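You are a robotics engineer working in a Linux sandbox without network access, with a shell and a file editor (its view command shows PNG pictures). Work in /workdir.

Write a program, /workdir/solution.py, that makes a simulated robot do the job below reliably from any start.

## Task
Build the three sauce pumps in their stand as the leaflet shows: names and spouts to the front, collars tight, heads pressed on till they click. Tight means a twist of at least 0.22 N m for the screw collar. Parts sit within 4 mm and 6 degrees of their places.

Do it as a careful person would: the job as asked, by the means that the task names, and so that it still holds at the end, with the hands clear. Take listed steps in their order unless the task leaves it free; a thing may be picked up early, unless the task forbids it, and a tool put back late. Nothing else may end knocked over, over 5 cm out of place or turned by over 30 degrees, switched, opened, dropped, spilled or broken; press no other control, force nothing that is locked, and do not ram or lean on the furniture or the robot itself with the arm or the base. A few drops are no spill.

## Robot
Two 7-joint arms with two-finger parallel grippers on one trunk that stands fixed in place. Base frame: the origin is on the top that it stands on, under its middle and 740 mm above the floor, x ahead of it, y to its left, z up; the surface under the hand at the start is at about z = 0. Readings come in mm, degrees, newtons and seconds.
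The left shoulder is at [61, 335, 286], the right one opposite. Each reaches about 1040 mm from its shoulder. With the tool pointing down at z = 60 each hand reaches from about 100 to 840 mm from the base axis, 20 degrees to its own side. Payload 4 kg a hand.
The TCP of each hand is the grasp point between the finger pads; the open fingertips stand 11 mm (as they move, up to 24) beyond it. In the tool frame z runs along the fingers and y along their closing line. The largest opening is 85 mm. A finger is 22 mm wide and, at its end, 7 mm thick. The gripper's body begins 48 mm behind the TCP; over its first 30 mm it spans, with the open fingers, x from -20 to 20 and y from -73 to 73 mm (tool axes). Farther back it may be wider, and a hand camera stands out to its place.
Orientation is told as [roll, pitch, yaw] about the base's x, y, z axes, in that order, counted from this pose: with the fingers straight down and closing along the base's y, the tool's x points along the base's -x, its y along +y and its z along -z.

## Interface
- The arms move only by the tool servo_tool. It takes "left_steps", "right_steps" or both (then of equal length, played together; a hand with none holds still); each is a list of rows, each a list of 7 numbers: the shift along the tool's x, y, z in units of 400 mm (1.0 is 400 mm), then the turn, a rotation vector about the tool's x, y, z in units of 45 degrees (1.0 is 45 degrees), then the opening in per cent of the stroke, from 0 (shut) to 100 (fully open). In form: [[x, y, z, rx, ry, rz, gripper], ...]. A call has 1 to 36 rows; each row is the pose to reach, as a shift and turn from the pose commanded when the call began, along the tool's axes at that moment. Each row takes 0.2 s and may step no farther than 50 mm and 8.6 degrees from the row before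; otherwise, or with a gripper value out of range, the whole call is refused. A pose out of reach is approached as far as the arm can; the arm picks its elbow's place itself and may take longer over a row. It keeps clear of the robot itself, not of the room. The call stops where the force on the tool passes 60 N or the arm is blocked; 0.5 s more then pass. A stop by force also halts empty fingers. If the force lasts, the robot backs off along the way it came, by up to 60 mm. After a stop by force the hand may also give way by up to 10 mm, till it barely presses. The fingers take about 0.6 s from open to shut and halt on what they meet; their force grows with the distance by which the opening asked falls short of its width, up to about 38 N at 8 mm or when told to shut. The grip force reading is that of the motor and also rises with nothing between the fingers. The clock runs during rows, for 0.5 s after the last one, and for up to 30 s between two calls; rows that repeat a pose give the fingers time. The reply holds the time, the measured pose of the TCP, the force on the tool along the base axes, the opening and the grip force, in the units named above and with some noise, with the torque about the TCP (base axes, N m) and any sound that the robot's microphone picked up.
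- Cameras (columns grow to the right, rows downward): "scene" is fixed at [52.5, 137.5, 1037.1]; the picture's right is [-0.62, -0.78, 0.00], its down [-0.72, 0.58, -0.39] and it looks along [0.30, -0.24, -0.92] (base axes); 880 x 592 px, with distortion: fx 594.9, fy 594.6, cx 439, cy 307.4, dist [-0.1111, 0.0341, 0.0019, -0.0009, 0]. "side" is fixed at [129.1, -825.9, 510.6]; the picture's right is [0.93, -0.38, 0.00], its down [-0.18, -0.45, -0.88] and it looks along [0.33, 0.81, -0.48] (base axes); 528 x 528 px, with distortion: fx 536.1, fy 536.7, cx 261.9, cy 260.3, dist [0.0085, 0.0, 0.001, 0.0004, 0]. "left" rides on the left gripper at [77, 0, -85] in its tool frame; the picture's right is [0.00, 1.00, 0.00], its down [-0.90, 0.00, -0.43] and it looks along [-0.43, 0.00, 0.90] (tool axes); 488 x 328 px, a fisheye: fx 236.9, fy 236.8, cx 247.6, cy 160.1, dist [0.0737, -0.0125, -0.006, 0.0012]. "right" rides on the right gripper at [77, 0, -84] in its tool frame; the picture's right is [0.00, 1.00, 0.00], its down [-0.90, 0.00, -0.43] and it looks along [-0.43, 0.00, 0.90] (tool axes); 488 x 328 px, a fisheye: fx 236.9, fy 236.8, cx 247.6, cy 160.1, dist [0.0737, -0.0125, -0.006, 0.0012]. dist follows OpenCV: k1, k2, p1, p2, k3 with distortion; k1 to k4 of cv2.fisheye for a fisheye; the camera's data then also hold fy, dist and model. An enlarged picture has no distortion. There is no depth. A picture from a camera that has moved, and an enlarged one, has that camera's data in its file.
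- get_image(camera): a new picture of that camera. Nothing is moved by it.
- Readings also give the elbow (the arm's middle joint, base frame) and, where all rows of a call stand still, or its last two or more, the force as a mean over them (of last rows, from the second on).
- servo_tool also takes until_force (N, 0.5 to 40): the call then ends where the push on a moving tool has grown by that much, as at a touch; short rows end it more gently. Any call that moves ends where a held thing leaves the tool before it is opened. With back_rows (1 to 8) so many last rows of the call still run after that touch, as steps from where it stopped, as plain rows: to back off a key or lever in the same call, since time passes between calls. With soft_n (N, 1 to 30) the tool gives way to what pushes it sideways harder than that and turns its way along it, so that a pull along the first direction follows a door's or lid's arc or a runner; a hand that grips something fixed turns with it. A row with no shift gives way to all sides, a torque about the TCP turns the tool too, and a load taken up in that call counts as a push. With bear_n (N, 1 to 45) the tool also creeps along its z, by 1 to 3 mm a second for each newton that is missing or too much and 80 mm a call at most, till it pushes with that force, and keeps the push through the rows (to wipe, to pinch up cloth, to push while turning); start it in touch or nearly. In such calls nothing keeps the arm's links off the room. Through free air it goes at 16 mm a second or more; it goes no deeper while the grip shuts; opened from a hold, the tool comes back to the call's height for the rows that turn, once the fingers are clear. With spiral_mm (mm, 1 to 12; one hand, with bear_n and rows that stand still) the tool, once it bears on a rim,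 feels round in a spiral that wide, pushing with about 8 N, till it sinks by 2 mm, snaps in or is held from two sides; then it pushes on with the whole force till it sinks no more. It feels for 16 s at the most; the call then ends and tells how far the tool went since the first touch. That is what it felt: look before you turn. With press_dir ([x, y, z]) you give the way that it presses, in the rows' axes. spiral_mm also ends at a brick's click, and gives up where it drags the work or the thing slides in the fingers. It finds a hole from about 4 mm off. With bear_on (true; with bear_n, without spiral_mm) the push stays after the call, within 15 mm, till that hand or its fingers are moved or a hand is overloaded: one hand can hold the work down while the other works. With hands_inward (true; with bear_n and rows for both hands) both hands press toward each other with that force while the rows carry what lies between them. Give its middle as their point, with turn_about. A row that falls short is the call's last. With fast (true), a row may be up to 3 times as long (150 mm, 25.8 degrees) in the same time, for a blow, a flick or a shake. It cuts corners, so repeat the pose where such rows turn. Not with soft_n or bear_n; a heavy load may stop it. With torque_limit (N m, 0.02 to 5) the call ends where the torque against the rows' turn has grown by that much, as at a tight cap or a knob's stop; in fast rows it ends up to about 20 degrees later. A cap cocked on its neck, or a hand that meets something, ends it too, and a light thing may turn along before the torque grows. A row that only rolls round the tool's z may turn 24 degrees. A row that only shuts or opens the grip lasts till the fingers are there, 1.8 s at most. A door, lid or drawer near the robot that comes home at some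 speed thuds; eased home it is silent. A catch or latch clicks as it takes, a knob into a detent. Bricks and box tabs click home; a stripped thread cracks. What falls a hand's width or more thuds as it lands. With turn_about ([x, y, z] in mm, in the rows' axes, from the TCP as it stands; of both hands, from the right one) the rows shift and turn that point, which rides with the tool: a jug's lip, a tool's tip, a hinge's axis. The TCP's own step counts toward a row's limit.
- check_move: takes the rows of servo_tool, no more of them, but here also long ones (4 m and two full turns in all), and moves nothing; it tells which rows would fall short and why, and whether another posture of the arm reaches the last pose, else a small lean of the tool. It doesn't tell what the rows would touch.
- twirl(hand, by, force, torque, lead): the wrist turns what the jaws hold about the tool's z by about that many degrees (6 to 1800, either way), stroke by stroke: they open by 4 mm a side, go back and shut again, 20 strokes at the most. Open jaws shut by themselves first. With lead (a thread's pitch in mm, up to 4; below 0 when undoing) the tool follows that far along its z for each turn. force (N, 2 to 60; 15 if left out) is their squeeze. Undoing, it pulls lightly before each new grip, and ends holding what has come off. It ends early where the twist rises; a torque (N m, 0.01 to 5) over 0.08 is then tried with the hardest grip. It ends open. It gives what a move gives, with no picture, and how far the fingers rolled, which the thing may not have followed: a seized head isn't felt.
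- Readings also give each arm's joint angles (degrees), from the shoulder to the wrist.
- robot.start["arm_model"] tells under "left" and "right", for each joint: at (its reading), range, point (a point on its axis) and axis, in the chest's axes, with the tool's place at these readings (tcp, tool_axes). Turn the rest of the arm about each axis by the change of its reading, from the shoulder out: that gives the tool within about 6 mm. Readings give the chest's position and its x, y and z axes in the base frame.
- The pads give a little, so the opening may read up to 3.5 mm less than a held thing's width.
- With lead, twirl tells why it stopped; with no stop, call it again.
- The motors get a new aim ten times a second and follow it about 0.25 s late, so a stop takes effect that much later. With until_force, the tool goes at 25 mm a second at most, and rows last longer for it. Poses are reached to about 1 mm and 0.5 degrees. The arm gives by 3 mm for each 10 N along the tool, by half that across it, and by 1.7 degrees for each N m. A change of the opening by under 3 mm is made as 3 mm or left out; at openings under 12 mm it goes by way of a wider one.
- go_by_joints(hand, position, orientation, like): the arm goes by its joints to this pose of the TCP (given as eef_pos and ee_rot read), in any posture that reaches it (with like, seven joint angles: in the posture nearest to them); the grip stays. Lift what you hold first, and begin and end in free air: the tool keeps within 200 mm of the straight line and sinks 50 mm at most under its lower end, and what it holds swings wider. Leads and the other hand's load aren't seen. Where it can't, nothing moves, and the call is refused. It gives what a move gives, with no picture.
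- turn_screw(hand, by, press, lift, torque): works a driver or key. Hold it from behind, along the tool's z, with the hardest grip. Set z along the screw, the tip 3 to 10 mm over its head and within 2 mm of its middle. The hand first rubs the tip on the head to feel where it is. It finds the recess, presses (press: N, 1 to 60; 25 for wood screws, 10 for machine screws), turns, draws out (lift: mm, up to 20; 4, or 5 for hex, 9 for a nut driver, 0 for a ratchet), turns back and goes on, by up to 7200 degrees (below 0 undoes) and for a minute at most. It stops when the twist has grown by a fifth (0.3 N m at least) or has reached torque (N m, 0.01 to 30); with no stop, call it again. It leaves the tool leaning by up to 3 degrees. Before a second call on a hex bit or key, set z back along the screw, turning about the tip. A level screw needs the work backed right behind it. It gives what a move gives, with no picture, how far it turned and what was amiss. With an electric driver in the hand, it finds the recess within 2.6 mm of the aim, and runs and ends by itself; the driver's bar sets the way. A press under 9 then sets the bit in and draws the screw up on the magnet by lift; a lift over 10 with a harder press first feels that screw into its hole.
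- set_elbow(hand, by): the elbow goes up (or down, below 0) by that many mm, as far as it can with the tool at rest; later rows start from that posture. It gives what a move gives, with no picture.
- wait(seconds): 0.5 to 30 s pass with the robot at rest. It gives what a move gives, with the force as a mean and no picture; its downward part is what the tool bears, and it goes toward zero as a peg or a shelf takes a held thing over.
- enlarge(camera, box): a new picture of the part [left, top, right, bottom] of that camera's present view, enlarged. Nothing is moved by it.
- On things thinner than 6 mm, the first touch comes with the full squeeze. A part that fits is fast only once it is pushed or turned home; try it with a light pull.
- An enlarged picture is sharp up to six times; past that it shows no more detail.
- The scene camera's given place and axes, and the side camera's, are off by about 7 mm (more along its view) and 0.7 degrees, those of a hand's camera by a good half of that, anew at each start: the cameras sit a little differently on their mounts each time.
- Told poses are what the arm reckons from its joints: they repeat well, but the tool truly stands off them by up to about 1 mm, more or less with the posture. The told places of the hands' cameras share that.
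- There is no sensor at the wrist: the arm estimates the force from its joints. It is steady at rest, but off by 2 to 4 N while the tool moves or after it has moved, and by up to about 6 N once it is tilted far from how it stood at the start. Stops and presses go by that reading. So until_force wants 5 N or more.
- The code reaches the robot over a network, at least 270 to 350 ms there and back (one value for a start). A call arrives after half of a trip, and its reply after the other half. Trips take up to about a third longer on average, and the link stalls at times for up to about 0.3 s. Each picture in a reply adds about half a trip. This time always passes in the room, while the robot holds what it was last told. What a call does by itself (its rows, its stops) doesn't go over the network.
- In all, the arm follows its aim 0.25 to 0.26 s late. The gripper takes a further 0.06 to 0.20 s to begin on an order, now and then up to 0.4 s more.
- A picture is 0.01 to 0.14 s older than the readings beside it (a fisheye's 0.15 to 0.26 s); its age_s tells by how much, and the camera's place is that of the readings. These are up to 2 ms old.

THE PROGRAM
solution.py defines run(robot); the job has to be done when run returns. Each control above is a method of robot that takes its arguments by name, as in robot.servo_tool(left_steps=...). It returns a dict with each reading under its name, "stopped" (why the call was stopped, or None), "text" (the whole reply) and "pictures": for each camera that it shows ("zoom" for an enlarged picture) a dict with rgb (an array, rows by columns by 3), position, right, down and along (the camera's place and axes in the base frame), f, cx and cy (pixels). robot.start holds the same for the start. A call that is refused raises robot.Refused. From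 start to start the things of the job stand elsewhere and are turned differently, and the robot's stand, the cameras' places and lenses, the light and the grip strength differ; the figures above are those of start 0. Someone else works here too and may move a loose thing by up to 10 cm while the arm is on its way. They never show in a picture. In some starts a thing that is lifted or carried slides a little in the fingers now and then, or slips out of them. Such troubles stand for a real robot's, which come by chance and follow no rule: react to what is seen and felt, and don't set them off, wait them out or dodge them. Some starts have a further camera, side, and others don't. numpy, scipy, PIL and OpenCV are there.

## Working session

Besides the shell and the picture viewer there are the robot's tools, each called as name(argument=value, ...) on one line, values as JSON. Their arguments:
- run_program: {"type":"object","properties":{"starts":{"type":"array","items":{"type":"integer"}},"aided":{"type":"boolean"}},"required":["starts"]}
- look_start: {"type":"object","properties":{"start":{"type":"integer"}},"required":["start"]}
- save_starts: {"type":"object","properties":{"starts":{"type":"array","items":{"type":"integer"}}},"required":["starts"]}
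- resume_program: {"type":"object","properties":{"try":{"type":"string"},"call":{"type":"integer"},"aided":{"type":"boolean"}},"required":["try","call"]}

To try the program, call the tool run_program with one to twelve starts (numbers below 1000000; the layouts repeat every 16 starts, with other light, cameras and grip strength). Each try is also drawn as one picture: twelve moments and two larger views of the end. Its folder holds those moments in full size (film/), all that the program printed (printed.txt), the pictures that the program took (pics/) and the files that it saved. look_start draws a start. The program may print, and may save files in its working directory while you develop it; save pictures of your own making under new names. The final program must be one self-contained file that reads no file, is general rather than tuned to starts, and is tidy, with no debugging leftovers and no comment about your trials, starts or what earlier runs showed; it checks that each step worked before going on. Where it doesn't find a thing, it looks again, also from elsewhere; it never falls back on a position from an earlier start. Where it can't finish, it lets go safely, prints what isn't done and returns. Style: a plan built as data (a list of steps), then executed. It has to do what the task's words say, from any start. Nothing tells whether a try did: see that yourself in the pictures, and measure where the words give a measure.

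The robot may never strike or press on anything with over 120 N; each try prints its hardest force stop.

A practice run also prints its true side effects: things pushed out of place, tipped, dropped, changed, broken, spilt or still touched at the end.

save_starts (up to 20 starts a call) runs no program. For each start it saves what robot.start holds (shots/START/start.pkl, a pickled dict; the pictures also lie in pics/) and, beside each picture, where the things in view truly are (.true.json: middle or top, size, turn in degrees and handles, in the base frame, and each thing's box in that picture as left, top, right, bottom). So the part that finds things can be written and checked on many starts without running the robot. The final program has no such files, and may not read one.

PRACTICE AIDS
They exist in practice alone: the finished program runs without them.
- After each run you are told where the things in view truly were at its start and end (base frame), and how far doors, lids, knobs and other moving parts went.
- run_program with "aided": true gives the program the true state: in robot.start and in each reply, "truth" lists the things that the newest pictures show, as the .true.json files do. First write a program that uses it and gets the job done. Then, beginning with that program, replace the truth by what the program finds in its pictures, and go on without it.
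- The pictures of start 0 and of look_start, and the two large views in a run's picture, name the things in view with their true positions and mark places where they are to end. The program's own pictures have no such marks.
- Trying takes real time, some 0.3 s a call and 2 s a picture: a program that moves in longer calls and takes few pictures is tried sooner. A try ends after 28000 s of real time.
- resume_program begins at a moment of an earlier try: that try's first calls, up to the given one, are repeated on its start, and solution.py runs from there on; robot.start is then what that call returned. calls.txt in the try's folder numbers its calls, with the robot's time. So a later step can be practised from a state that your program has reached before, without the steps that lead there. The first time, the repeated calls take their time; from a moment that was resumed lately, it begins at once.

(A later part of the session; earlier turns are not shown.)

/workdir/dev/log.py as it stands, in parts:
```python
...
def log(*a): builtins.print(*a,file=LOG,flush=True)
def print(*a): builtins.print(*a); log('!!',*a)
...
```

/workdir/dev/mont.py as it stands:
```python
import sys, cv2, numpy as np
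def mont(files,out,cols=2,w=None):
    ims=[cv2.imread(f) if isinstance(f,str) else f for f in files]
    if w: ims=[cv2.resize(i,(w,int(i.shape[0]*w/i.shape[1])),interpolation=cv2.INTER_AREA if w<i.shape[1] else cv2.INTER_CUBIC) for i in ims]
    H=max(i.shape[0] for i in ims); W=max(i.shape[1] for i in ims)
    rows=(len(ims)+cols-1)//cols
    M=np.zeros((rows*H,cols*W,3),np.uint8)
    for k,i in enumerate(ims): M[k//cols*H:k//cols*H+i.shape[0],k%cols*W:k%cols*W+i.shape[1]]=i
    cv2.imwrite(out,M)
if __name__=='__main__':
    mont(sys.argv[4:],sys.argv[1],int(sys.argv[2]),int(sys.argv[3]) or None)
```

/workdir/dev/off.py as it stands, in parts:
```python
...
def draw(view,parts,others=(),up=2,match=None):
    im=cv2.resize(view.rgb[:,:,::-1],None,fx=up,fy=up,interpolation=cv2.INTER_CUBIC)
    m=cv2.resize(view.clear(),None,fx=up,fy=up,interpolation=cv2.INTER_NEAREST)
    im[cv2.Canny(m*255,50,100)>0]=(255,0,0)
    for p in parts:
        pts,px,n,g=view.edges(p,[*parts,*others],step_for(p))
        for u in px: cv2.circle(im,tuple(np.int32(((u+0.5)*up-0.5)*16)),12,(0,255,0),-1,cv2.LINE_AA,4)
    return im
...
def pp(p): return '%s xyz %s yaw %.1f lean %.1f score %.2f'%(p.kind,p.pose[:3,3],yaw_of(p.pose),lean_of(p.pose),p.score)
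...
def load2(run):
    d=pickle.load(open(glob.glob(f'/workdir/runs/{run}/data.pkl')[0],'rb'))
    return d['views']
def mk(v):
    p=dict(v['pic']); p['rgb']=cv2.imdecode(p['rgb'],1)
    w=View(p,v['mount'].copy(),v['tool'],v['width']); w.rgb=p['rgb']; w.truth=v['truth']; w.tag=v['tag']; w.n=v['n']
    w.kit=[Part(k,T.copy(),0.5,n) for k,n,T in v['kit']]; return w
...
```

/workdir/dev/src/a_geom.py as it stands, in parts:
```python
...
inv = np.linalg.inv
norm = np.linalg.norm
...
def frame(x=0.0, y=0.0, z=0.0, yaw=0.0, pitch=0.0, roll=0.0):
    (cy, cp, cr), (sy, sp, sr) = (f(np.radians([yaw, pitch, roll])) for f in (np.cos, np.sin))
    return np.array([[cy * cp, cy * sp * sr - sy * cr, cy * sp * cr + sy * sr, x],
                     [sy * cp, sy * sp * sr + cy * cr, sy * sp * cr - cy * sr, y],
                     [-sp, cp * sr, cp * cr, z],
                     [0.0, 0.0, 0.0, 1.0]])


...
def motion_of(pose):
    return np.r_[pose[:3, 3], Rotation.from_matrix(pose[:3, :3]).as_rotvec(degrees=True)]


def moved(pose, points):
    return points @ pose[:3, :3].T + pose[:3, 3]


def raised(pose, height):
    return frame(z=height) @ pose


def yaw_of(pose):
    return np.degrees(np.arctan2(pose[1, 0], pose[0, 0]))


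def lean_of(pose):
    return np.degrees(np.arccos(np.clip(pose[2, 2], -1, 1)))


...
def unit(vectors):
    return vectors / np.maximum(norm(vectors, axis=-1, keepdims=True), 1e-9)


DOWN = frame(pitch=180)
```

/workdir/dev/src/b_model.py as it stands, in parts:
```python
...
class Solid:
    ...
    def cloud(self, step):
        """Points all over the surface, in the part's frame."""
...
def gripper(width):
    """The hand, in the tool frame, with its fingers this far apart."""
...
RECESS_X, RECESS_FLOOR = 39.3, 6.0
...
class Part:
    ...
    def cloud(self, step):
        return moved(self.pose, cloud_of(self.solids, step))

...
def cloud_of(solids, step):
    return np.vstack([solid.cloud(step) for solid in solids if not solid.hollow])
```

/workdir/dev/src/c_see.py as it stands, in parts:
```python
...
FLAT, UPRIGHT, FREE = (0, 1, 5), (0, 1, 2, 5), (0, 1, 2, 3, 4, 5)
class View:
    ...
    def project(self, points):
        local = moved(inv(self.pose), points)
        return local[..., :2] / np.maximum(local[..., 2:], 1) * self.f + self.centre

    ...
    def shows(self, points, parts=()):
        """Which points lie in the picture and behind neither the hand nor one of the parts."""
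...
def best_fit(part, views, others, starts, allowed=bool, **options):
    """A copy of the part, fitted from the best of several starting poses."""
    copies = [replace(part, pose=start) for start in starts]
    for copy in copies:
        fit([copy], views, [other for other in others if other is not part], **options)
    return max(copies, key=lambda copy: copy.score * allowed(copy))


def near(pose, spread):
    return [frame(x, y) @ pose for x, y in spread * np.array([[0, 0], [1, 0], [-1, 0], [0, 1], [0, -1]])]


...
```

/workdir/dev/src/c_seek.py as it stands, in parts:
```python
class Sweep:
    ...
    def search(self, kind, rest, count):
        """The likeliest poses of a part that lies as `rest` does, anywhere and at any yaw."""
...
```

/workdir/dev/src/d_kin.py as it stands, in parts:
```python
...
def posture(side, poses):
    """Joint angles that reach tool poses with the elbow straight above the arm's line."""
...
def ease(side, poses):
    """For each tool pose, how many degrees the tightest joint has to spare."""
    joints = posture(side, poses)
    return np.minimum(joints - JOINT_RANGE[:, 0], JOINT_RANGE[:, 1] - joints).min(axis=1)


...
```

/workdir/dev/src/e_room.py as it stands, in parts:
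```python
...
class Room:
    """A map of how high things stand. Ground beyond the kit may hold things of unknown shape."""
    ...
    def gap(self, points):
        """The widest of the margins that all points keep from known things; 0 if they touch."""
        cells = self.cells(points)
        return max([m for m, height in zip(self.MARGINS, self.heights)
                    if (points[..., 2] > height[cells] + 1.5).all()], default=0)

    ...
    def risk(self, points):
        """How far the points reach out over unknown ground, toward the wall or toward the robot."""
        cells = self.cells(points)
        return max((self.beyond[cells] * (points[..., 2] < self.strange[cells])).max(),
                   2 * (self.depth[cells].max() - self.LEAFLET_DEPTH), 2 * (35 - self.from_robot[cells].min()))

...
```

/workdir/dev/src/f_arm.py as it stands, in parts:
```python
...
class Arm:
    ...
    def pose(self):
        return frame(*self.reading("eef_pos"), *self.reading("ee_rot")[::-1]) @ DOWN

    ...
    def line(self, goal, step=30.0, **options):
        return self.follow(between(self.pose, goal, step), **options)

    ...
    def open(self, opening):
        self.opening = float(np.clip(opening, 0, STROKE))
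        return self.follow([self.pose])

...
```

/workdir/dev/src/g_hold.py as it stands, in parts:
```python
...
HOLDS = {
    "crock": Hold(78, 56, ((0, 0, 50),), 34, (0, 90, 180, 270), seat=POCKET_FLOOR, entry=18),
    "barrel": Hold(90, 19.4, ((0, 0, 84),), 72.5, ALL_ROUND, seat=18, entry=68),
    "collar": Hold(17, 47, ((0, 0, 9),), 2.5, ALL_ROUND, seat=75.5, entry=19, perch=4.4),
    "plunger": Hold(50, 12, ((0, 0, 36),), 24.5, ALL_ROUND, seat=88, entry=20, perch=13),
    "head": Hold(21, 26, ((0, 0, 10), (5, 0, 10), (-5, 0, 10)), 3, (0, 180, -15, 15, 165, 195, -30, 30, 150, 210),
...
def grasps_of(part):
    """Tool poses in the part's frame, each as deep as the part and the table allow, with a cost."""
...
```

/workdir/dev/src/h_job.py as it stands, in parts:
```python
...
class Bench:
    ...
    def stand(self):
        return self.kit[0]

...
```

```bash
cd /workdir && cat > dev/t29.py <<'E'
import sys; sys.path.insert(0,'dev')
from off import *
for run in sys.argv[1:]:
    vs=load2(run)
    v=[v for v in vs if 'pick' in v['tag'] and any(k=='head' and T[2,3]>100 for k,n,T in v['kit']) and sum(k=='head' and T[2,3]>100 for k,n,T in v['kit'])==3]
    w=mk(v[0]); kit=w.kit; pan=[p for p in kit if p.kind=='pan'][0]; stand=kit[0]
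    print(run,pp(stand),pp(pan))
    for p in kit:
        if p.kind=='head': print('   head',motion_of(inv(stand.pose)@p.pose))
    room=Room([p for p in kit if p is not pan],np.vstack([p.cloud(100) for p in kit]))
    hold=HOLDS['pan']; hand=np.vstack([cloud_of(gripper(round(hold.width+e)),10) for e in (0,9)])
    seat=stand.pose@frame(RECESS_X,0,RECESS_FLOOR)
    for grasp,cost in grasps_of(pan):
        if grasp[0,3]<0 or lean_of(grasp@DOWN)>13: continue
        tool=seat@grasp
        print('  ',grasp[:3,3].round(),'lean %.0f yaw %.0f'%(lean_of(grasp@DOWN),yaw_of(grasp@DOWN)),'gap',room.gap(moved(tool,hand)),'risk %.0f'%room.risk(moved(tool,hand)),
              *[(s[0],ease(s,[tool,raised(tool,50)]).min().round()) for s in ('left','right')], posture('right',tool)[0].round())
E
OMP_NUM_THREADS=1 python dev/t29.py 017_start73 017_start74 017_start7 017_start67 2>&1 | sed 's/np.float64//g'
```

```text
017_start73 stand xyz [ 455.79 -471.43    0.  ] yaw 179.7 lean 0.0 score 0.50 pan xyz [ 216.42 -472.1     0.  ] yaw 121.9 lean 0.0 score 0.50
   head [-25.61   1.38 130.59   0.39  -0.11  -0.26]
   head [-26.85 -87.57 131.39   0.62   0.46  -0.26]
   head [-25.87  87.72 130.     0.     0.     0.36]
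   [18. 44. 32.] lean 0 yaw 90 gap 0 risk 0 ('l', (-14.0)) ('r', (15.0)) [ -29.   35.    0.  118.   -0.   27. -118.]
   [18. 48. 34.] lean 12 yaw 90 gap 0 risk 0 ('l', (-14.0)) ('r', (27.0)) [ -37.   39.    0.  111.   15.   39. -139.]
   [18. 40. 34.] lean 12 yaw 90 gap 0 risk 0 ('l', (-14.0)) ('r', (10.0)) [-19.  34.   0. 123. -32.  22. -79.]
   [18. 44. 32.] lean 0 yaw -90 gap 0 risk 0 ('l', (-14.0)) ('r', (15.0)) [-29.  35.   0. 118.   0.  27.  62.]
   [18. 40. 34.] lean 12 yaw -90 gap 0 risk 0 ('l', (-14.0)) ('r', (10.0)) [-19.  34.   0. 123. -32.  22. 101.]
   [18. 48. 34.] lean 12 yaw -90 gap 0 risk 0 ('l', (-14.0)) ('r', (27.0)) [-37.  39.   0. 111.  15.  39.  41.]
   [ 18. -44.  32.] lean 0 yaw 90 gap 0 risk 3 ('l', (-14.0)) ('r', (11.0)) [ -16.   33.    0.  124.   -0.   23. -106.]
   [ 18. -40.  34.] lean 12 yaw 90 gap 0 risk 0 ('l', (-14.0)) ('r', (20.0)) [ -26.   36.    0.  120.   21.   32. -134.]
   [ 18. -48.  34.] lean 12 yaw 90 gap 0 risk 40 ('l', (-14.0)) ('r', (11.0)) [ -5.  33.   0. 126. -33.  23. -64.]
   [ 18. -44.  32.] lean 0 yaw -90 gap 0 risk 0 ('l', (-14.0)) ('r', (11.0)) [-16.  33.   0. 124.   0.  23.  74.]
   [ 18. -48.  34.] lean 12 yaw -90 gap 0 risk 0 ('l', (-14.0)) ('r', (11.0)) [ -5.  33.   0. 126. -33.  23. 116.]
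   [ 18. -40.  34.] lean 12 yaw -90 gap 0 risk 0 ('l', (-14.0)) ('r', (20.0)) [-26.  36.   0. 120.  21.  32.  46.]
017_start74 stand xyz [ 394.92 -399.62    0.  ] yaw 175.6 lean 0.0 score 0.50 pan xyz [ 171.74 -402.88    0.  ] yaw 2.9 lean 0.0 score 0.50
   head [-26.76 -87.57 130.2    0.2    0.2   -0.12]
   head [-26.92  88.02 130.     0.09   0.03   0.2 ]
   head [-25.66   1.17 131.    -0.05  -0.09  -0.83]
   [18. 44. 32.] lean 0 yaw 90 gap 0 risk 0 ('l', (-14.0)) ('r', (4.0)) [ -22.   30.    0.  134.   -0.   16. -107.]
   [18. 48. 34.] lean 12 yaw 90 gap 0 risk 0 ('l', (-14.0)) ('r', (12.0)) [ -33.   32.    0.  130.   24.   26. -142.]
   [18. 40. 34.] lean 12 yaw 90 gap 0 risk 0 ('l', (-14.0)) ('r', (5.0)) [ -8.  30.   0. 137. -45.  17. -50.]
   [18. 44. 32.] lean 0 yaw -90 gap 0 risk 0 ('l', (-14.0)) ('r', (4.0)) [-22.  30.   0. 134.   0.  16.  73.]
   [18. 40. 34.] lean 12 yaw -90 gap 0 risk 0 ('l', (-14.0)) ('r', (5.0)) [ -8.  30.   0. 137. -45.  17. 130.]
   [18. 48. 34.] lean 12 yaw -90 gap 0 risk 0 ('l', (-14.0)) ('r', (12.0)) [-33.  32.   0. 130.  24.  26.  38.]
   [ 18. -44.  32.] lean 0 yaw 90 gap 0 risk 0 ('l', (-14.0)) ('r', (2.0)) [ -4.  29.   0. 137.  -0.  14. -90.]
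   [ 18. -40.  34.] lean 12 yaw 90 gap 0 risk 0 ('l', (-14.0)) ('r', (7.0)) [ -18.   31.    0.  135.   35.   20. -138.]
   [ 18. -48.  34.] lean 12 yaw 90 gap 0 risk 21 ('l', (18.0)) ('r', (7.0)) [  9.  31.   0. 135. -35.  20. -42.]
   [ 18. -44.  32.] lean 0 yaw -90 gap 0 risk 0 ('l', (-14.0)) ('r', (2.0)) [ -4.  29.   0. 137.   0.  14.  90.]
   [ 18. -48.  34.] lean 12 yaw -90 gap 0 risk 0 ('l', (29.0)) ('r', (7.0)) [  9.  31.   0. 135. -35.  20. 138.]
   [ 18. -40.  34.] lean 12 yaw -90 gap 0 risk 0 ('l', (-14.0)) ('r', (7.0)) [-18.  31.   0. 135.  35.  20.  42.]
017_start7 stand xyz [ 375.99 -458.9     0.  ] yaw -178.7 lean 0.0 score 0.50 pan xyz [ 233.17 -482.23    0.  ] yaw 4.6 lean 0.0 score 0.50
   head [-24.91  86.79 130.5    0.     0.    -0.04]
   head [-26.04 -87.94 130.28  -0.46   0.19  -0.11]
   head [-25.85  -0.45 130.    -0.09   0.05   0.21]
   [18. 44. 32.] lean 0 yaw 90 gap 0 risk 0 ('l', (-14.0)) ('r', (6.0)) [ -34.   31.    0.  131.   -0.   18. -125.]
   [18. 48. 34.] lean 12 yaw 90 gap 0 risk 0 ('l', (-14.0)) ('r', (17.0)) [ -43.   34.    0.  123.   16.   32. -149.]
   [18. 40. 34.] lean 12 yaw 90 gap 0 risk 0 ('l', (-14.0)) ('r', (1.0)) [-22.  30.   0. 138. -56.  13. -59.]
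   [18. 44. 32.] lean 0 yaw -90 gap 0 risk 0 ('l', (-14.0)) ('r', (6.0)) [-34.  31.   0. 131.   0.  18.  55.]
   [18. 40. 34.] lean 12 yaw -90 gap 0 risk 0 ('l', (-14.0)) ('r', (1.0)) [-22.  30.   0. 138. -56.  13. 121.]
   [18. 48. 34.] lean 12 yaw -90 gap 0 risk 0 ('l', (-14.0)) ('r', (19.0)) [-43.  34.   0. 123.  16.  32.  31.]
   [ 18. -44.  32.] lean 0 yaw 90 gap 0 risk 2 ('l', (-14.0)) ('r', (1.0)) [ -19.   29.    0.  139.   -0.   13. -110.]
   [ 18. -40.  34.] lean 12 yaw 90 gap 0 risk 0 ('l', (-14.0)) ('r', (9.0)) [ -31.   31.    0.  133.   26.   24. -146.]
   [ 18. -48.  34.] lean 12 yaw 90 gap 0 risk 40 ('l', (-3.0)) ('r', (1.0)) [ -4.  29.   0. 141. -56.  14. -40.]
   [ 18. -44.  32.] lean 0 yaw -90 gap 0 risk 0 ('l', (-14.0)) ('r', (1.0)) [-19.  29.   0. 139.   0.  13.  70.]
   [ 18. -48.  34.] lean 12 yaw -90 gap 0 risk 0 ('l', (-3.0)) ('r', (1.0)) [ -4.  29.   0. 141. -56.  14. 140.]
   [ 18. -40.  34.] lean 12 yaw -90 gap 0 risk 0 ('l', (-14.0)) ('r', (9.0)) [-31.  31.   0. 133.  26.  24.  34.]
017_start67 stand xyz [ 399.79 -123.7     0.  ] yaw -179.7 lean 0.0 score 0.50 pan xyz [ 151.92 -204.65    0.  ] yaw 109.9 lean 0.0 score 0.50
   head [-26.56  89.56 130.4   -0.22   0.01  -0.11]
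   head [-24.93 -88.42 130.42  -0.38   0.01  -1.69]
   head [-25.94   0.56 130.    -0.12  -0.34  -0.81]
   [18. 44. 32.] lean 0 yaw 90 gap 0 risk 0 ('l', (15.0)) ('r', (8.0)) [ 30.  32.   0. 129.  -0.  20. -60.]
   [18. 48. 34.] lean 12 yaw 90 gap 0 risk 0 ('l', (10.0)) ('r', (4.0)) [  18.   31.    0.  134.   46.   16. -117.]
   [18. 40. 34.] lean 12 yaw 90 gap 0 risk 0 ('l', (20.0)) ('r', (20.0)) [ 39.  35.   0. 122. -18.  32. -35.]
   [18. 44. 32.] lean 0 yaw -90 gap 0 risk 0 ('l', (39.0)) ('r', (8.0)) [ 30.  32.   0. 129.   0.  20. 120.]
   [18. 40. 34.] lean 12 yaw -90 gap 0 risk 0 ('l', (20.0)) ('r', (20.0)) [ 39.  35.   0. 122. -18.  32. 145.]
   [18. 48. 34.] lean 12 yaw -90 gap 0 risk 0 ('l', (37.0)) ('r', (4.0)) [ 18.  31.   0. 134.  46.  16.  63.]
   [ 18. -44.  32.] lean 0 yaw 90 gap 0 risk 2 ('l', (20.0)) ('r', (14.0)) [ 42.  35.   0. 119.  -0.  26. -49.]
   [ 18. -40.  34.] lean 12 yaw 90 gap 0 risk 0 ('l', (12.0)) ('r', (5.0)) [ 33.  33.   0. 127.  38.  17. -94.]
   [ 18. -48.  34.] lean 12 yaw 90 gap 0 risk 38 ('l', (13.0)) ('r', (28.0)) [ 49.  39.   0. 110. -12.  40. -32.]
   [ 18. -44.  32.] lean 0 yaw -90 gap 0 risk 0 ('l', (28.0)) ('r', (14.0)) [ 42.  35.   0. 119.   0.  26. 131.]
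   [ 18. -48.  34.] lean 12 yaw -90 gap 0 risk 0 ('l', (13.0)) ('r', (18.0)) [ 49.  39.   0. 110. -12.  40. 148.]
   [ 18. -40.  34.] lean 12 yaw -90 gap 0 risk 0 ('l', (46.0)) ('r', (5.0)) [ 33.  33.   0. 127.  38.  17.  86.]
```

```bash
cd /workdir && cat dev/x1.py | head -40; ls runs/017_start68; head -5 runs/017_start68/calls.txt | cut -c1-200; awk '/STEP drip pan/,0' runs/017_start68/log.txt | grep -v picture | cut -c1-200 | awk '/set_in\/peek/,0' | sed 's/ q \[[^]]*\]//' | head -24; awk '/STEP drip pan/,0' runs/017_start7/log.txt | grep -v picture | cut -c1-200 | tail -22 | head -12
```

```text
def run(robot):
    np.set_printoptions(precision=1,suppress=True,linewidth=200)
    arm=Arm.__new__(Arm); arm.robot,arm.side,arm.readings,arm.opening,arm.load=robot,'right',robot.start,0.0,None
    goal=frame(433.0,-315.3,159.0,176.3,-12,0)@DOWN
    def truth():
        tr=robot.enlarge(camera='scene',box=[300,200,600,500]).get('truth') or []
        tr+=robot.get_image(camera='right').get('truth') or []
        d={t['name']:(t['centre'],t['tilt']) for t in tr if t['name'] in('pump plunger','pump head','steak crock') and abs(t['centre'][1]+315)<12}
        return d
    for d in (4,3,2.3,1.6):
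        g=frame(0,d,0)@goal
        arm.line(raised(g,16)); arm.align(g,10)
        l=arm.lower(g,3); a=arm.pose[:3,3]
        l2,c=arm.press(g,12); b=arm.pose[:3,3]; t1=truth()
        arm.shift([0,0,6]); t2=truth()
        print(d,'touch %.1f'%l,a,'pressed %.1f'%l2,b,t1,'lifted',arm.reading('contact_force'),t2)
calls.txt
data.pkl
film
film.png
log.txt
pics
printed.txt
solution.py
1 1.3 s servo_tool
2 2.3 s servo_tool
3 4.6 s servo_tool
4 7.0 s servo_tool
5 7.2 s enlarge
   #742 l set_in/peek servo 17  t 1518 [313.1  67.4 192.6] [ 0.4 -0.4 82.8] F [0.3 2.2 0. ] w 2.8 
  refit set_in 1 True stand [380.2 -46.4   0. ] yaw 172.9 lean 0.0 sc 0.68 | true-est [-0.2  1.4  0. ] dyaw 0 tilt 0 z [0.0, 26.0]
   #744 l set_in servo 10  t 1521 [302.7   6.6  76.3] [ 0.1  0.1 82.8] F [-1.9  0.1  0.9] w 2.8 
  inhand True pan [314.8 -38.8  42.2] yaw -6.8 lean 0.1 sc 0.78 | true-est [-0.8 -3.2  4.8] dyaw -0 tilt 3 z [46.0, 67.0]
   #746 l set_in/align servo 7 {'until_force': 8} t 1524 [330.1   4.2  62. ] [ 0.1  0.1 82.4] F [-0.2 -0.7  0. ] w 2.8 
   #747 l set_in/align servo 1 {'until_force': 8} t 1525 [328.7   3.5  57.6] [ 0.1  0.1 82.4] F [0.5 1.6 2. ] w 2.8 
   #748 l set_in/align servo 1 {'until_force': 8} t 1526 [329.8   4.2  56.8] [ 0.1  0.1 82.4] F [-0.3  2.2 -0.8] w 2.8 
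   #749 l set_in/align servo 1 {'until_force': 8} t 1527 [329.1   3.2  53.5] [-0.5  0.1 82.8] F [ 1.1  0.8 -1.1] w 2.8 
   #750 l set_in/align servo 1 {'until_force': 8} t 1528 [328.7   4.6  52.3] [ 0.1 -0.5 82.4] F [-0.8  2.   0. ] w 2.8 
   #751 l set_in/lower servo 6 {'until_force': 7} t 1530 [329.7   3.   39. ] [-0.2  1.  82.4] F [-0.1  2.6  2.6] w 2.8 
  -> -1.1290291520091813
   #752 l set_in servo 1  t 1532 [329.9   3.3  37.4] [ 0.   0.1 82.4] F [2.3 1.  0.2] w 12.0 
   #753 l check servo 6  t 1534 [340.8 -41.  196.2] [ 0.  -0.1 83. ] F [0.1 1.8 0.3] w 12.0 
   #755 l check/peek servo 3  t 1536 [349.1  18.1 215.3] [ 0.   0.3 82.9] F [-0.8  0.4  0. ] w 12.0 
  refit check 2 True pan [341.6 -46.5   5.7] yaw -7.4 lean 1.0 sc 0.73 | true-est [-1.6  1.3  4.3] dyaw -1 tilt 2 z [6.0, 31.0]
  setback it sits 5 mm aside, -0 mm high and 1 degrees off
!! drip pan: it sits 5 mm aside, -0 mm high and 1 degrees off
  setback no hand can take it as it lies
!! drip pan: no hand can take it as it lies
  setback no hand can take it as it lies
!! drip pan: no hand can take it as it lies
  setback no hand can take it as it lies
!! drip pan: no hand can take it as it lies
  setback no hand can take it as it lies
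   #606 r put_down servo 12  t 1342 [ 473.3 -186.5   70.6] [  1.6  -1.5 148.8] F [-27.2  -1.9  22.2] w 3.6 q [ 24  37   8 104  -8  42 -43] 
   #607 r put_down/straighten servo 9  t 1345 [ 478.5 -189.2  333.4] [  0.   -0.1 150. ] F [-1. -1. -3.] w 2.8 q [ 26  18  10  80  -3  82 -45] 
  setback the right arm stopped on its way: out of reach
!! drip pan: the right arm stopped on its way: out of reach
   #608 r put_down servo 12  t 1348 [ 473.1 -187.5   70.1] [  1.6  -1.3 149. ] F [-28.2  -3.9  25.8] w 3.6 q [ 25  37  10 105  -8  41 -42] 
   #609 r put_down/straighten servo 9  t 1351 [ 478.  -190.   332.4] [  0.    0.1 150.4] F [-1.1 -0.7 -2.5] w 2.8 q [ 26  18  11  80  -3  82 -45] 
  setback the right arm stopped on its way: out of reach
!! drip pan: the right arm stopped on its way: out of reach
   #610 r put_down servo 12  t 1355 [ 474.3 -186.9   71.8] [  1.5  -0.9 148.7] F [-28.1  -3.2  26.7] w 3.6 q [ 25  36   9 105  -8  41 -43] 
   #611 r put_down/straighten servo 9  t 1357 [ 481.1 -190.3  331.5] [ -0.1   0.1 149.9] F [ 0.3  0.1 -2.7] w 2.8 q [ 26  18  11  80  -3  82 -45] 
  setback the right arm stopped on its way: out of reach
!! drip pan: the right arm stopped on its way: out of reach
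```

```bash
cd /workdir && awk '/STEP drip pan/,0' runs/017_start7/log.txt | grep -v 'picture\|align' | cut -c1-230 | sed -n 18,34p; grep 'kit leaflet' runs/017_start7/log.txt; ls runs/017_start7/film
```

```text
  refit pick 2 True pan [ 360.1 -199.1    0.3] yaw 90.1 lean 0.3 sc 0.66 | true-est [-0.2 -0.9 -0.3] dyaw 180 tilt 0 z [0.0, 18.0]
   #596 r pick/lower servo 8 {'until_force': 7} t 1314 [ 404.7 -180.1   32.8] [  0.6  -0.2 179.9] F [ 0.  -1.3 -0.5] w 20.9 q [ 24  36   1 119   0  25 -24] 
  -> 0.33090554137000083
   #597 r handy_way/pick servo 1  t 1315 [ 404.7 -180.    33.3] [   0.6   -0.2 -180. ] F [-0.1 -1.3  0.9] w 3.2 q [ 24  36   1 119   0  25 -24] 
   #598 r handy_way/put_down servo 6  t 1318 [ 472.2 -185.4   64. ] [  1.1  -1.6 148.3] F [-27.    2.8   9.9] w 6.4 q [ 25  37   9 105  -9  40 -42] 
   #599 r put_down/straighten servo 10  t 1320 [ 477.3 -188.3  339. ] [ -0.3   0.3 149.9] F [-0.8  0.8 -4.1] w 2.8 q [ 27  17  12  80  -3  82 -45] 
  setback the right arm stopped on its way: out of reach
!! drip pan: the right arm stopped on its way: out of reach
   #600 r put_down servo 12  t 1324 [ 473.5 -186.6   72.4] [  1.5  -1.2 149.1] F [-28.4  -2.3  25.4] w 3.6 q [ 25  36   9 105  -8  42 -43] 
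   #601 r put_down/straighten servo 9  t 1327 [ 478.7 -189.9  330.8] [  0.1  -0.3 150.2] F [-1.8 -0.3 -2.5] w 2.8 q [ 26  18  10  80  -3  82 -45] 
  setback the right arm stopped on its way: out of reach
!! drip pan: the right arm stopped on its way: out of reach
   #602 r put_down servo 12  t 1330 [ 475.6 -187.3   74.3] [  1.2  -1.5 148.9] F [-26.6  -5.1  32.5] w 3.6 q [ 24  36   8 104  -8  42 -43] 
   #603 r put_down/straighten servo 9  t 1333 [ 479.7 -187.5  328.3] [  0.    0.2 149.9] F [ 0.4 -0.6 -2.3] w 2.8 q [ 26  18  10  81  -3  81 -46] 
  setback the right arm stopped on its way: out of reach
!! drip pan: the right arm stopped on its way: out of reach
   #604 r put_down servo 12  t 1336 [ 474.8 -186.5   73.6] [  1.2  -1.1 149.2] F [-25.6  -3.9  30.3] w 3.2 q [ 25  36   9 105  -8  41 -42] 
kit leaflet [ 495.2 -504.8    0. ] yaw -179.1 lean 0.0 sc 0.31
00_0s.png
01_25s.png
02_68s.png
03_128s.png
04_228s.png
05_293s.png
06_407s.png
07_509s.png
08_773s.png
09_990s.png
10_1284s.png
11_1370s.png
```

View /workdir/runs/017_start7/film.png

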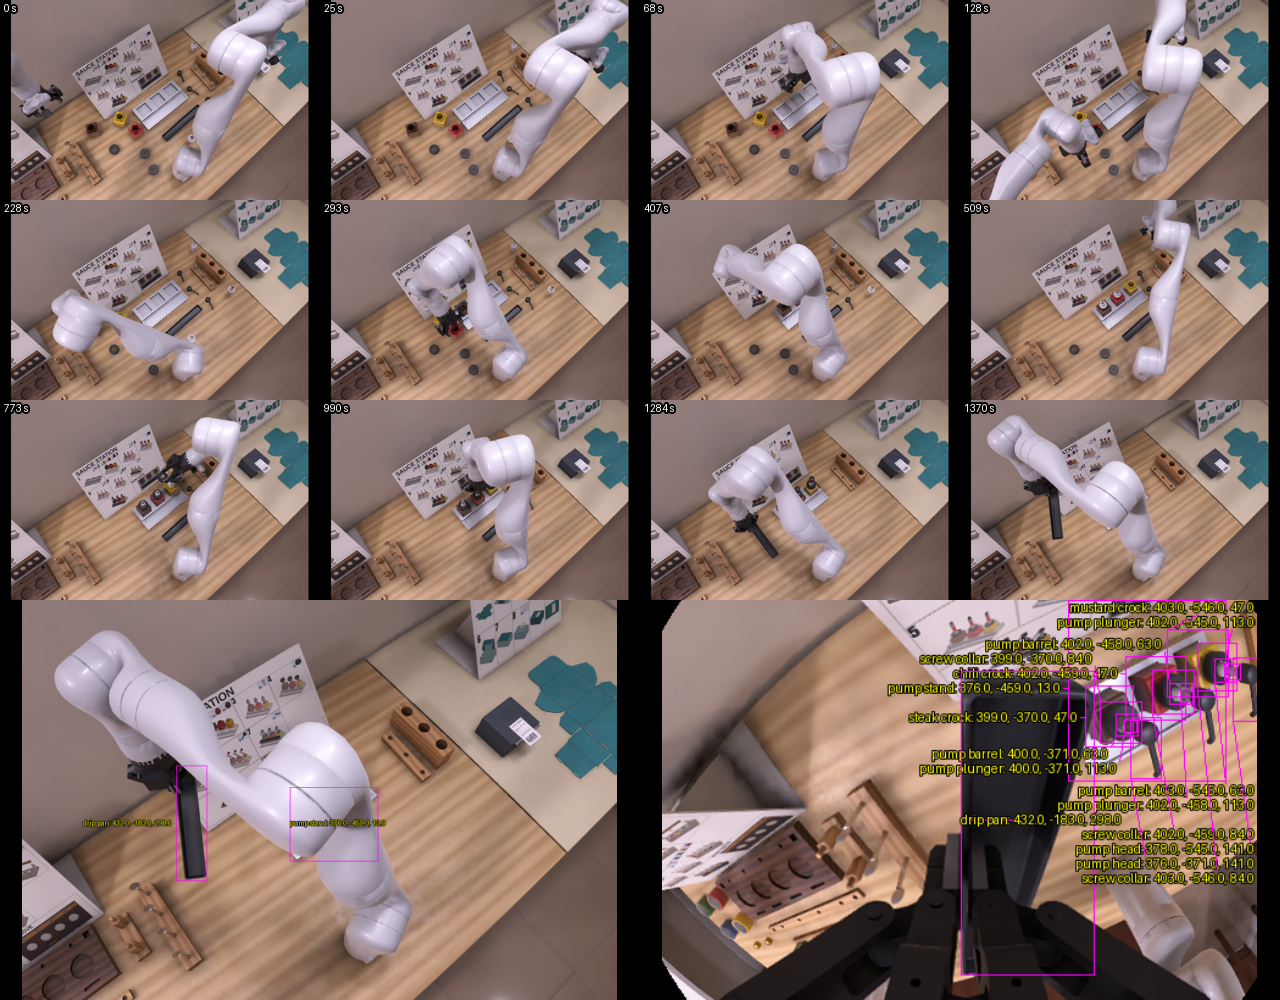

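```bash
cd /workdir && python - <<'E'
import glob,re
for f in sorted(glob.glob('runs/01[2-7]_start*/log.txt'),key=lambda f:(int(re.search(r'start(\d+)',f)[1])%16,f)):
    t=open(f).read()
    s=re.search(r'kit stand \[(.*?)\] yaw (\S+)',t); l=re.search(r'kit leaflet \[(.*?)\] yaw (\S+) lean \S+ sc (\S+)',t)
    if s and l:
        a=[float(x) for x in s[1].split()]; b=[float(x) for x in l[1].split()]
        print(f[5:16],int(re.search(r'start(\d+)',f)[1])%16,'stand',a[:2],s[2],'leaflet-stand %.0f %.0f'%(b[0]-a[0],b[1]-a[1]),'abs x %.0f'%b[0],'yaw',l[2],'sc',l[3])
E
```

```text
015_start64 0 stand [451.6, -25.2] 179.6 leaflet-stand 93 12 abs x 544 yaw -179.6 sc 0.52
017_start64 0 stand [451.5, -25.3] 179.6 leaflet-stand 94 12 abs x 546 yaw -179.6 sc 0.56
015_start65 1 stand [414.6, -354.8] -0.1 leaflet-stand 127 -66 abs x 542 yaw -179.9 sc 0.61
013_start2/ 2 stand [453.9, -31.9] -178.1 leaflet-stand 82 11 abs x 536 yaw 179.9 sc 0.34
015_start67 3 stand [451.9, -123.7] 0.4 leaflet-stand 64 52 abs x 516 yaw -179.7 sc 0.31
017_start67 3 stand [399.4, -124.0] -179.6 leaflet-stand 117 53 abs x 516 yaw 179.9 sc 0.35
015_start68 4 stand [380.1, -46.0] 172.8 leaflet-stand 111 -25 abs x 491 yaw -180.0 sc 0.69
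017_start68 4 stand [380.2, -46.0] 172.8 leaflet-stand 111 -25 abs x 491 yaw -179.9 sc 0.69
013_start7/ 7 stand [376.0, -459.1] -178.5 leaflet-stand 112 63 abs x 488 yaw -178.8 sc 0.23
017_start7/ 7 stand [376.1, -459.0] -178.4 leaflet-stand 119 -46 abs x 495 yaw -179.1 sc 0.31
014_start72 8 stand [415.3, -524.0] 179.8 leaflet-stand 127 2 abs x 542 yaw -179.9 sc 0.61
017_start72 8 stand [415.5, -524.1] 179.9 leaflet-stand 126 4 abs x 542 yaw -179.8 sc 0.65
017_start73 9 stand [456.2, -471.7] 179.8 leaflet-stand 88 -5 abs x 544 yaw 179.6 sc 0.64
015_start74 10 stand [394.7, -399.8] 175.8 leaflet-stand 97 -21 abs x 491 yaw -179.8 sc 0.61
017_start74 10 stand [394.7, -400.0] 175.8 leaflet-stand 97 -21 abs x 492 yaw -179.8 sc 0.60
015_start78 14 stand [393.4, -518.6] 176.3 leaflet-stand 149 -0 abs x 542 yaw -179.8 sc 0.63
017_start78 14 stand [393.8, -518.8] 176.4 leaflet-stand 149 -2 abs x 542 yaw -179.6 sc 0.63
014_start79 15 stand [434.4, 36.6] 173.1 leaflet-stand 110 -38 abs x 544 yaw 179.7 sc 0.69
```

```bash
cd /workdir && cat > dev/t30.py <<'E'
import sys; sys.path.insert(0,'dev')
from off import *
ims=[]
for run in sys.argv[1:]:
    vs=load2(run)
    last=mk(vs[45]); leaf=last.kit[1]
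    W=[mk(v) for v in vs[:45] if v['tag']=='survey/scan']
    for w,v in zip(W,vs): w.mount[:]=[u for u in vs[30:60] if u['side']==v['side']][-1]['mount'] if any(u['side']==v['side'] for u in vs[30:60]) else w.mount
    W.sort(key=lambda w:-w.shows(leaf.cloud(20)).sum())
    for w in W[:3]: ims.append(draw(w,[leaf],up=1))
mont(ims,'dev/o.png',3,440)
E
OMP_NUM_THREADS=1 python dev/t30.py 017_start7 017_start67 017_start73
```

```text
(no output)
```

View /workdir/dev/o.png

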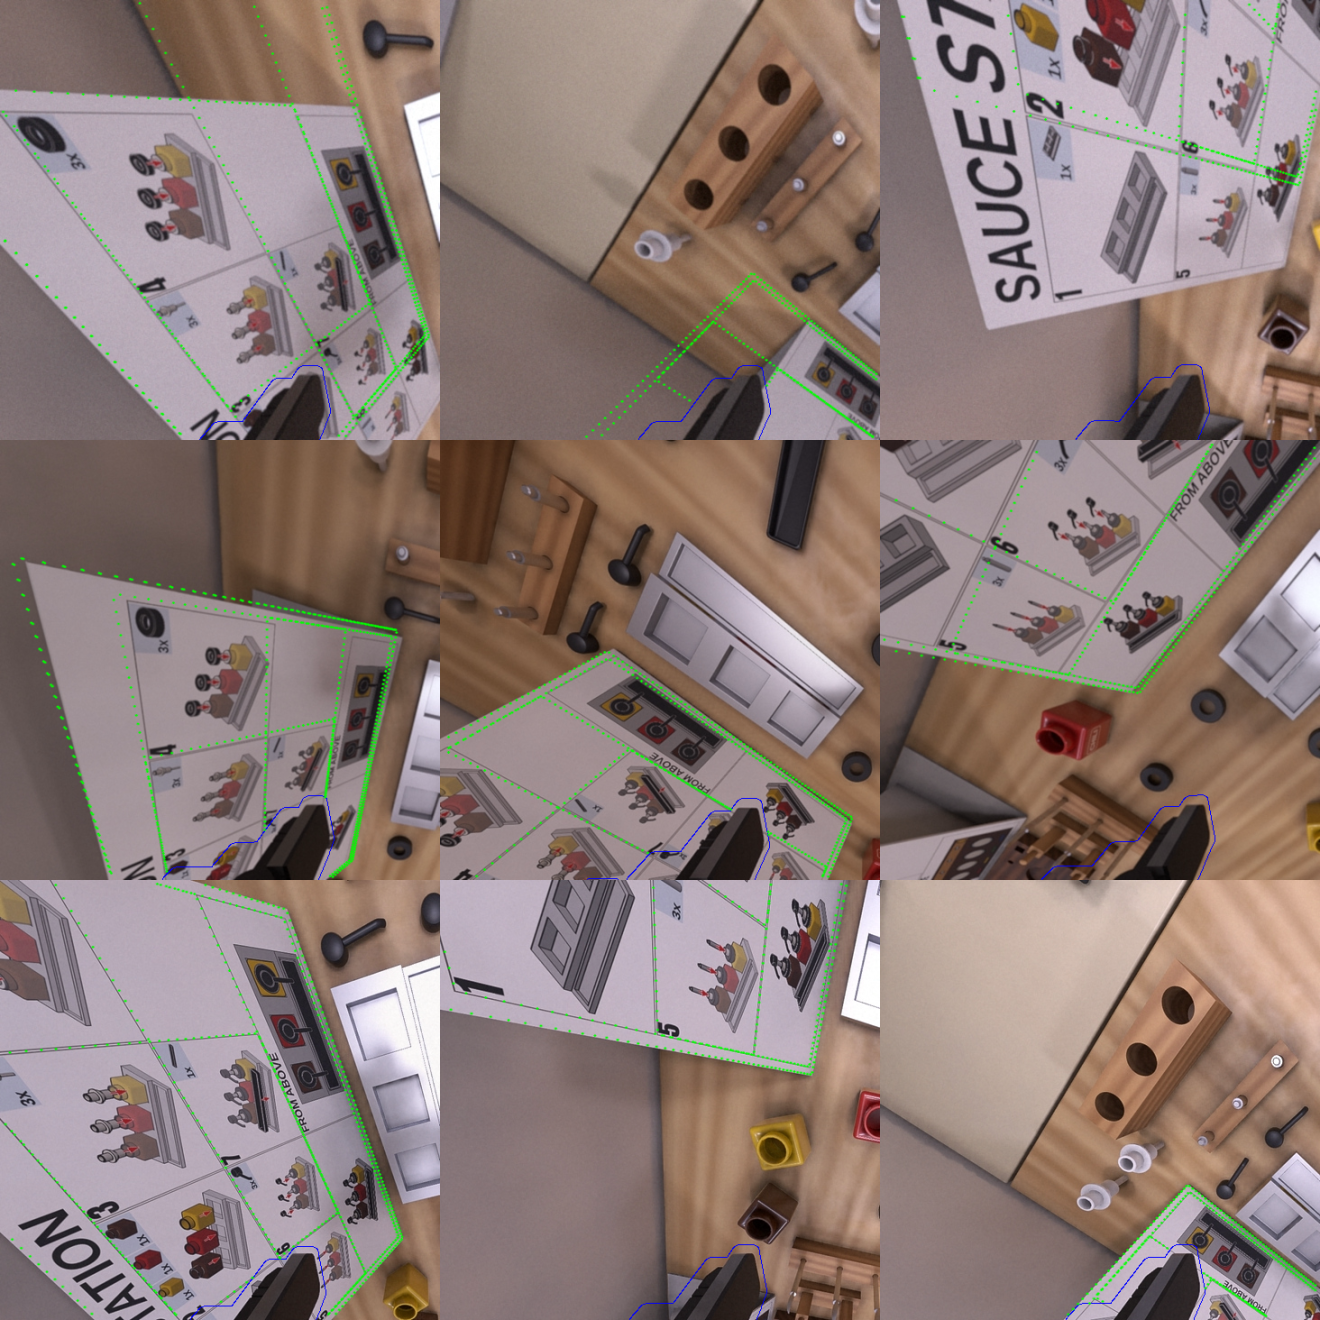

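```bash
cd /workdir && cat > dev/t31.py <<'E'
import sys; sys.path.insert(0,'dev')
from off import *
def getviews(run):
    vs=load2(run); last=mk(vs[45])
    sel=[v for v in vs[:45] if v['tag'].startswith('survey')]
    W=[mk(v) for v in sel]
    for w,v in zip(W,sel):
        c=[u for u in vs[36:] if u['side']==v['side']]
        w.mount[:]=c[-1]['mount']
    return W,last.kit
if __name__=='__main__':
  ims=[]
  for run,dy in (('017_start67',0),('017_start7',107),('013_start2',0),('017_start73',0)):
    W,kit=getviews(run); leaf=kit[1]; pose=frame(0,dy)@leaf.pose
    # rectified mosaic of the leaflet plane
    u,v=np.meshgrid(np.arange(-240,240,1.0),np.arange(330,-15,-1.0))
    P=moved(pose@frame(z=4,pitch=60.5),np.stack([-v,u,0*u],-1))
    acc=np.zeros((*u.shape,3)); wt=np.zeros(u.shape)
    for w in W:
        ok=w.shows(P.reshape(-1,3)).reshape(u.shape)
        d=P-w.pose[:3,3]; n=(pose@frame(pitch=60.5))[:3,2]
        k=ok*np.maximum(-(unit(d)@n),0)**6*(w.f/norm(d,axis=2))**2
        acc+=k[...,None]*cv2.remap(w.rgb[:,:,::-1],np.float32(w.project(P)),None,cv2.INTER_LINEAR); wt+=k
    im=np.uint8(acc/(wt[...,None]+1e-9)).copy()
    for h in (0,8,94,182,270,300): cv2.line(im,(0,330-h),(25,330-h),(0,255,0),1); cv2.line(im,(455,330-h),(480,330-h),(0,255,0),1)
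    for y in (-210,-201,-101,0,101,201,210): cv2.line(im,(240+y,0),(240+y,15),(0,255,0),1)
    ims.append(im)
  mont(ims,'dev/o.png',2,700)
E
OMP_NUM_THREADS=1 python dev/t31.py
```

```text
Traceback (most recent call last):
  File "/workdir/dev/t31.py", line 20, in <module>
    ok=w.shows(P.reshape(-1,3)).reshape(u.shape)
       ~~~~~~~^^^^^^^^^^^^^^^^^
  File "/workdir/dev/src/c_see.py", line 53, in shows
    seen[seen] = between_pads | (self.sample(self.clear(), pixels[seen])[:, 0] > 0)
                                 ~~~~~~~~~~~^^^^^^^^^^^^^^^^^^^^^^^^^^^^
  File "/workdir/dev/src/c_see.py", line 40, in sample
    return cv2.remap(image, pixels, None, cv2.INTER_LINEAR, borderMode=cv2.BORDER_REPLICATE)
           ~~~~~~~~~^^^^^^^^^^^^^^^^^^^^^^^^^^^^^^^^^^^^^^^^^^^^^^^^^^^^^^^^^^^^^^^^^^^^^^^^
cv2.error: OpenCV(4.12.0) /io/opencv/modules/imgproc/src/imgwarp.cpp:1713: error: (-215:Assertion failed) dst.cols < SHRT_MAX && dst.rows < SHRT_MAX && src.cols < SHRT_MAX && src.rows < SHRT_MAX in function 'remap'
```

View /workdir/dev/o.png

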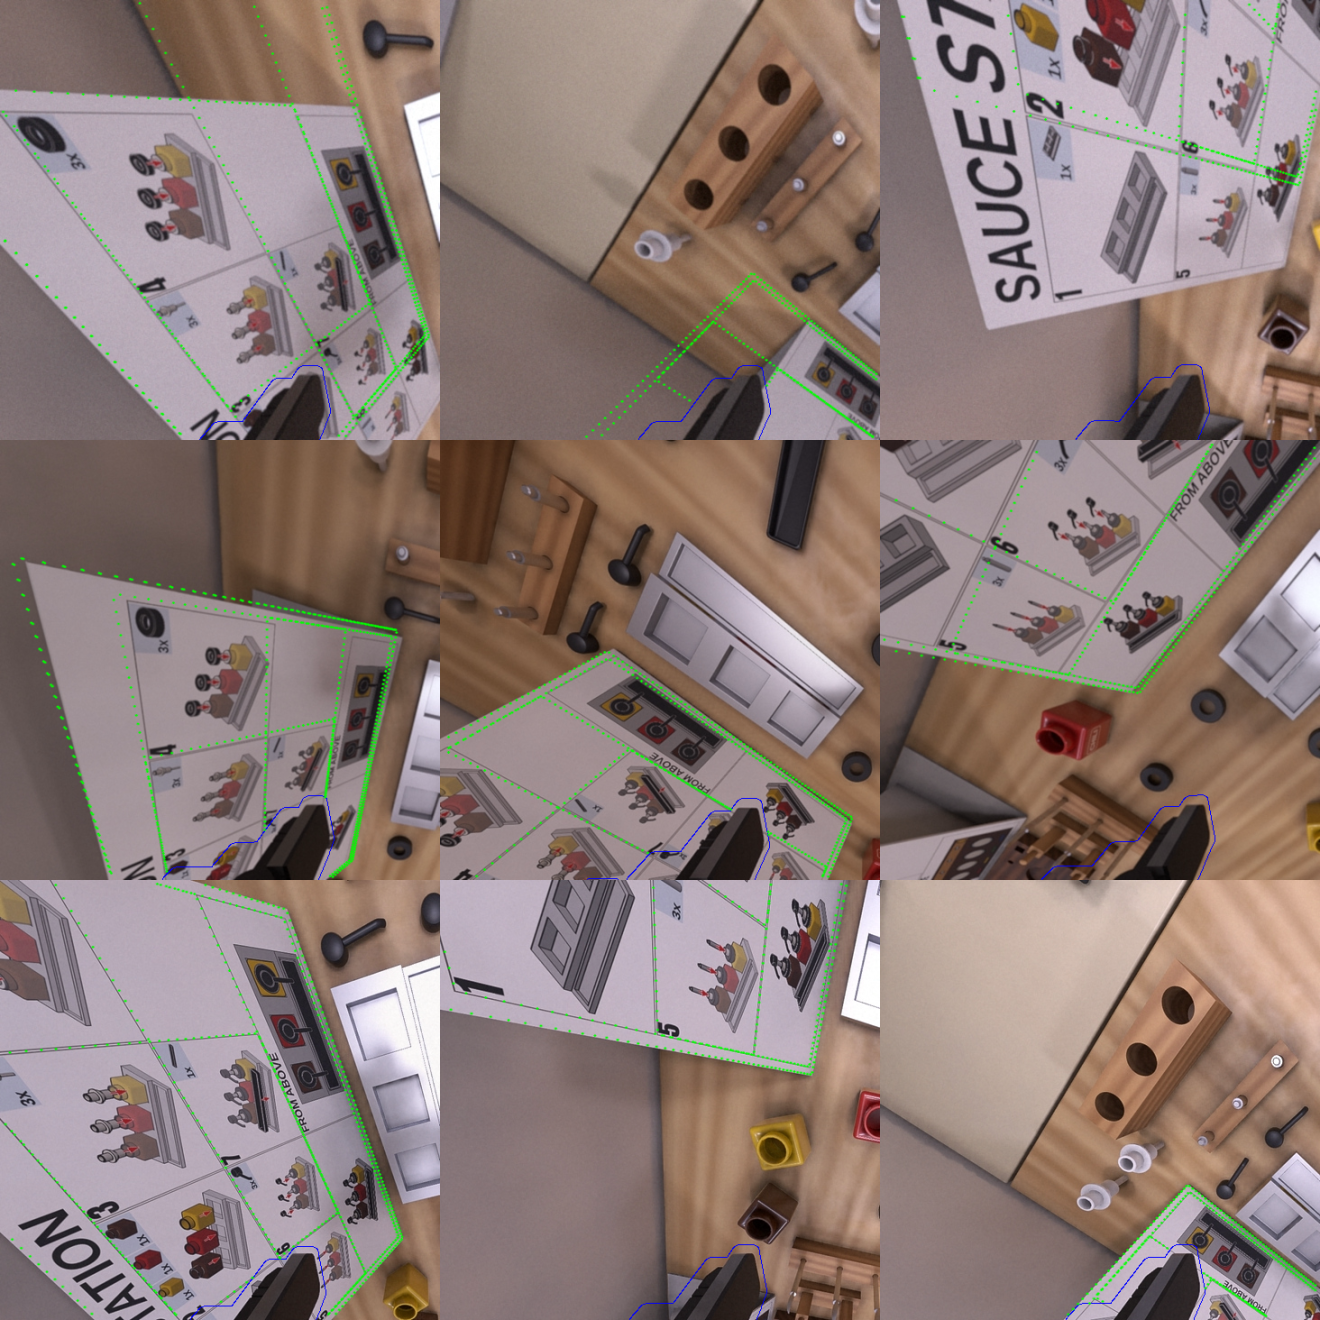

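```bash
cd /workdir && cat > dev/t32.py <<'E'
import sys; sys.path.insert(0,'dev')
from t31 import *
for run,dy in (('017_start67',0),('017_start7',107),('013_start2',0),('017_start73',0),('017_start68',0)):
    W,kit=getviews(run); leaf=kit[1]; pose=frame(0,dy)@leaf.pose
    out=[]
    for fr in (FLAT,(0,1,4,5),(0,1,2,4,5)):
        f=best_fit(leaf,W,[kit[0]],[p@frame(pitch=a) for p in near(pose,6) for a in ((0,) if fr is FLAT else (-4,0,4))],freedom=fr,reaches=(10,6,4,3,2,2),axes=pose)
        out.append('%.2f %s'%(f.score,motion_of(inv(pose)@f.pose).round(1)))
    print(run,pose[:2,3],*out,sep=' | ',flush=True)
E
OMP_NUM_THREADS=1 python dev/t32.py
```

```text
017_start67 | [516.38 -71.41] | 0.52 [-0.7 -5.8  0.   0.   0.  -1.7] | 0.55 [-0.3 -6.   0.  -0.  -0.7 -1.8] | 0.61 [ 0.3 -6.   2.1  0.  -0.2 -2. ]
017_start7 | [ 495.22 -397.83] | 0.44 [ 1.7 -0.2  0.   0.   0.   0.6] | 0.49 [ 2.6 -0.9  0.  -0.  -1.   0.9] | 0.55 [ 3.3 -1.3  1.9 -0.  -0.7  0.8]
013_start2 | [535.73 -20.88] | 0.60 [-6.1 -0.9  0.   0.   0.   0.1] | 0.60 [-5.9 -1.4  0.3  0.  -0.9  0.1] | 0.68 [-5.1 -1.3  2.2  0.  -1.1  0. ]
017_start73 | [ 544.33 -476.69] | 0.69 [ 0.4 -1.1  0.   0.   0.   0.1] | 0.70 [ 0.3 -0.7  0.  -0.   0.3  0. ] | 0.74 [ 1.  -0.7  1.7 -0.   0.3 -0. ]
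017_start68 | [491.29 -70.71] | 0.68 [0.  0.1 0.  0.  0.  0. ] | 0.70 [ 0.3 -0.1  0.  -0.  -0.5  0. ] | 0.74 [ 0.8  0.1  1.8 -0.  -0.  -0.1]
```

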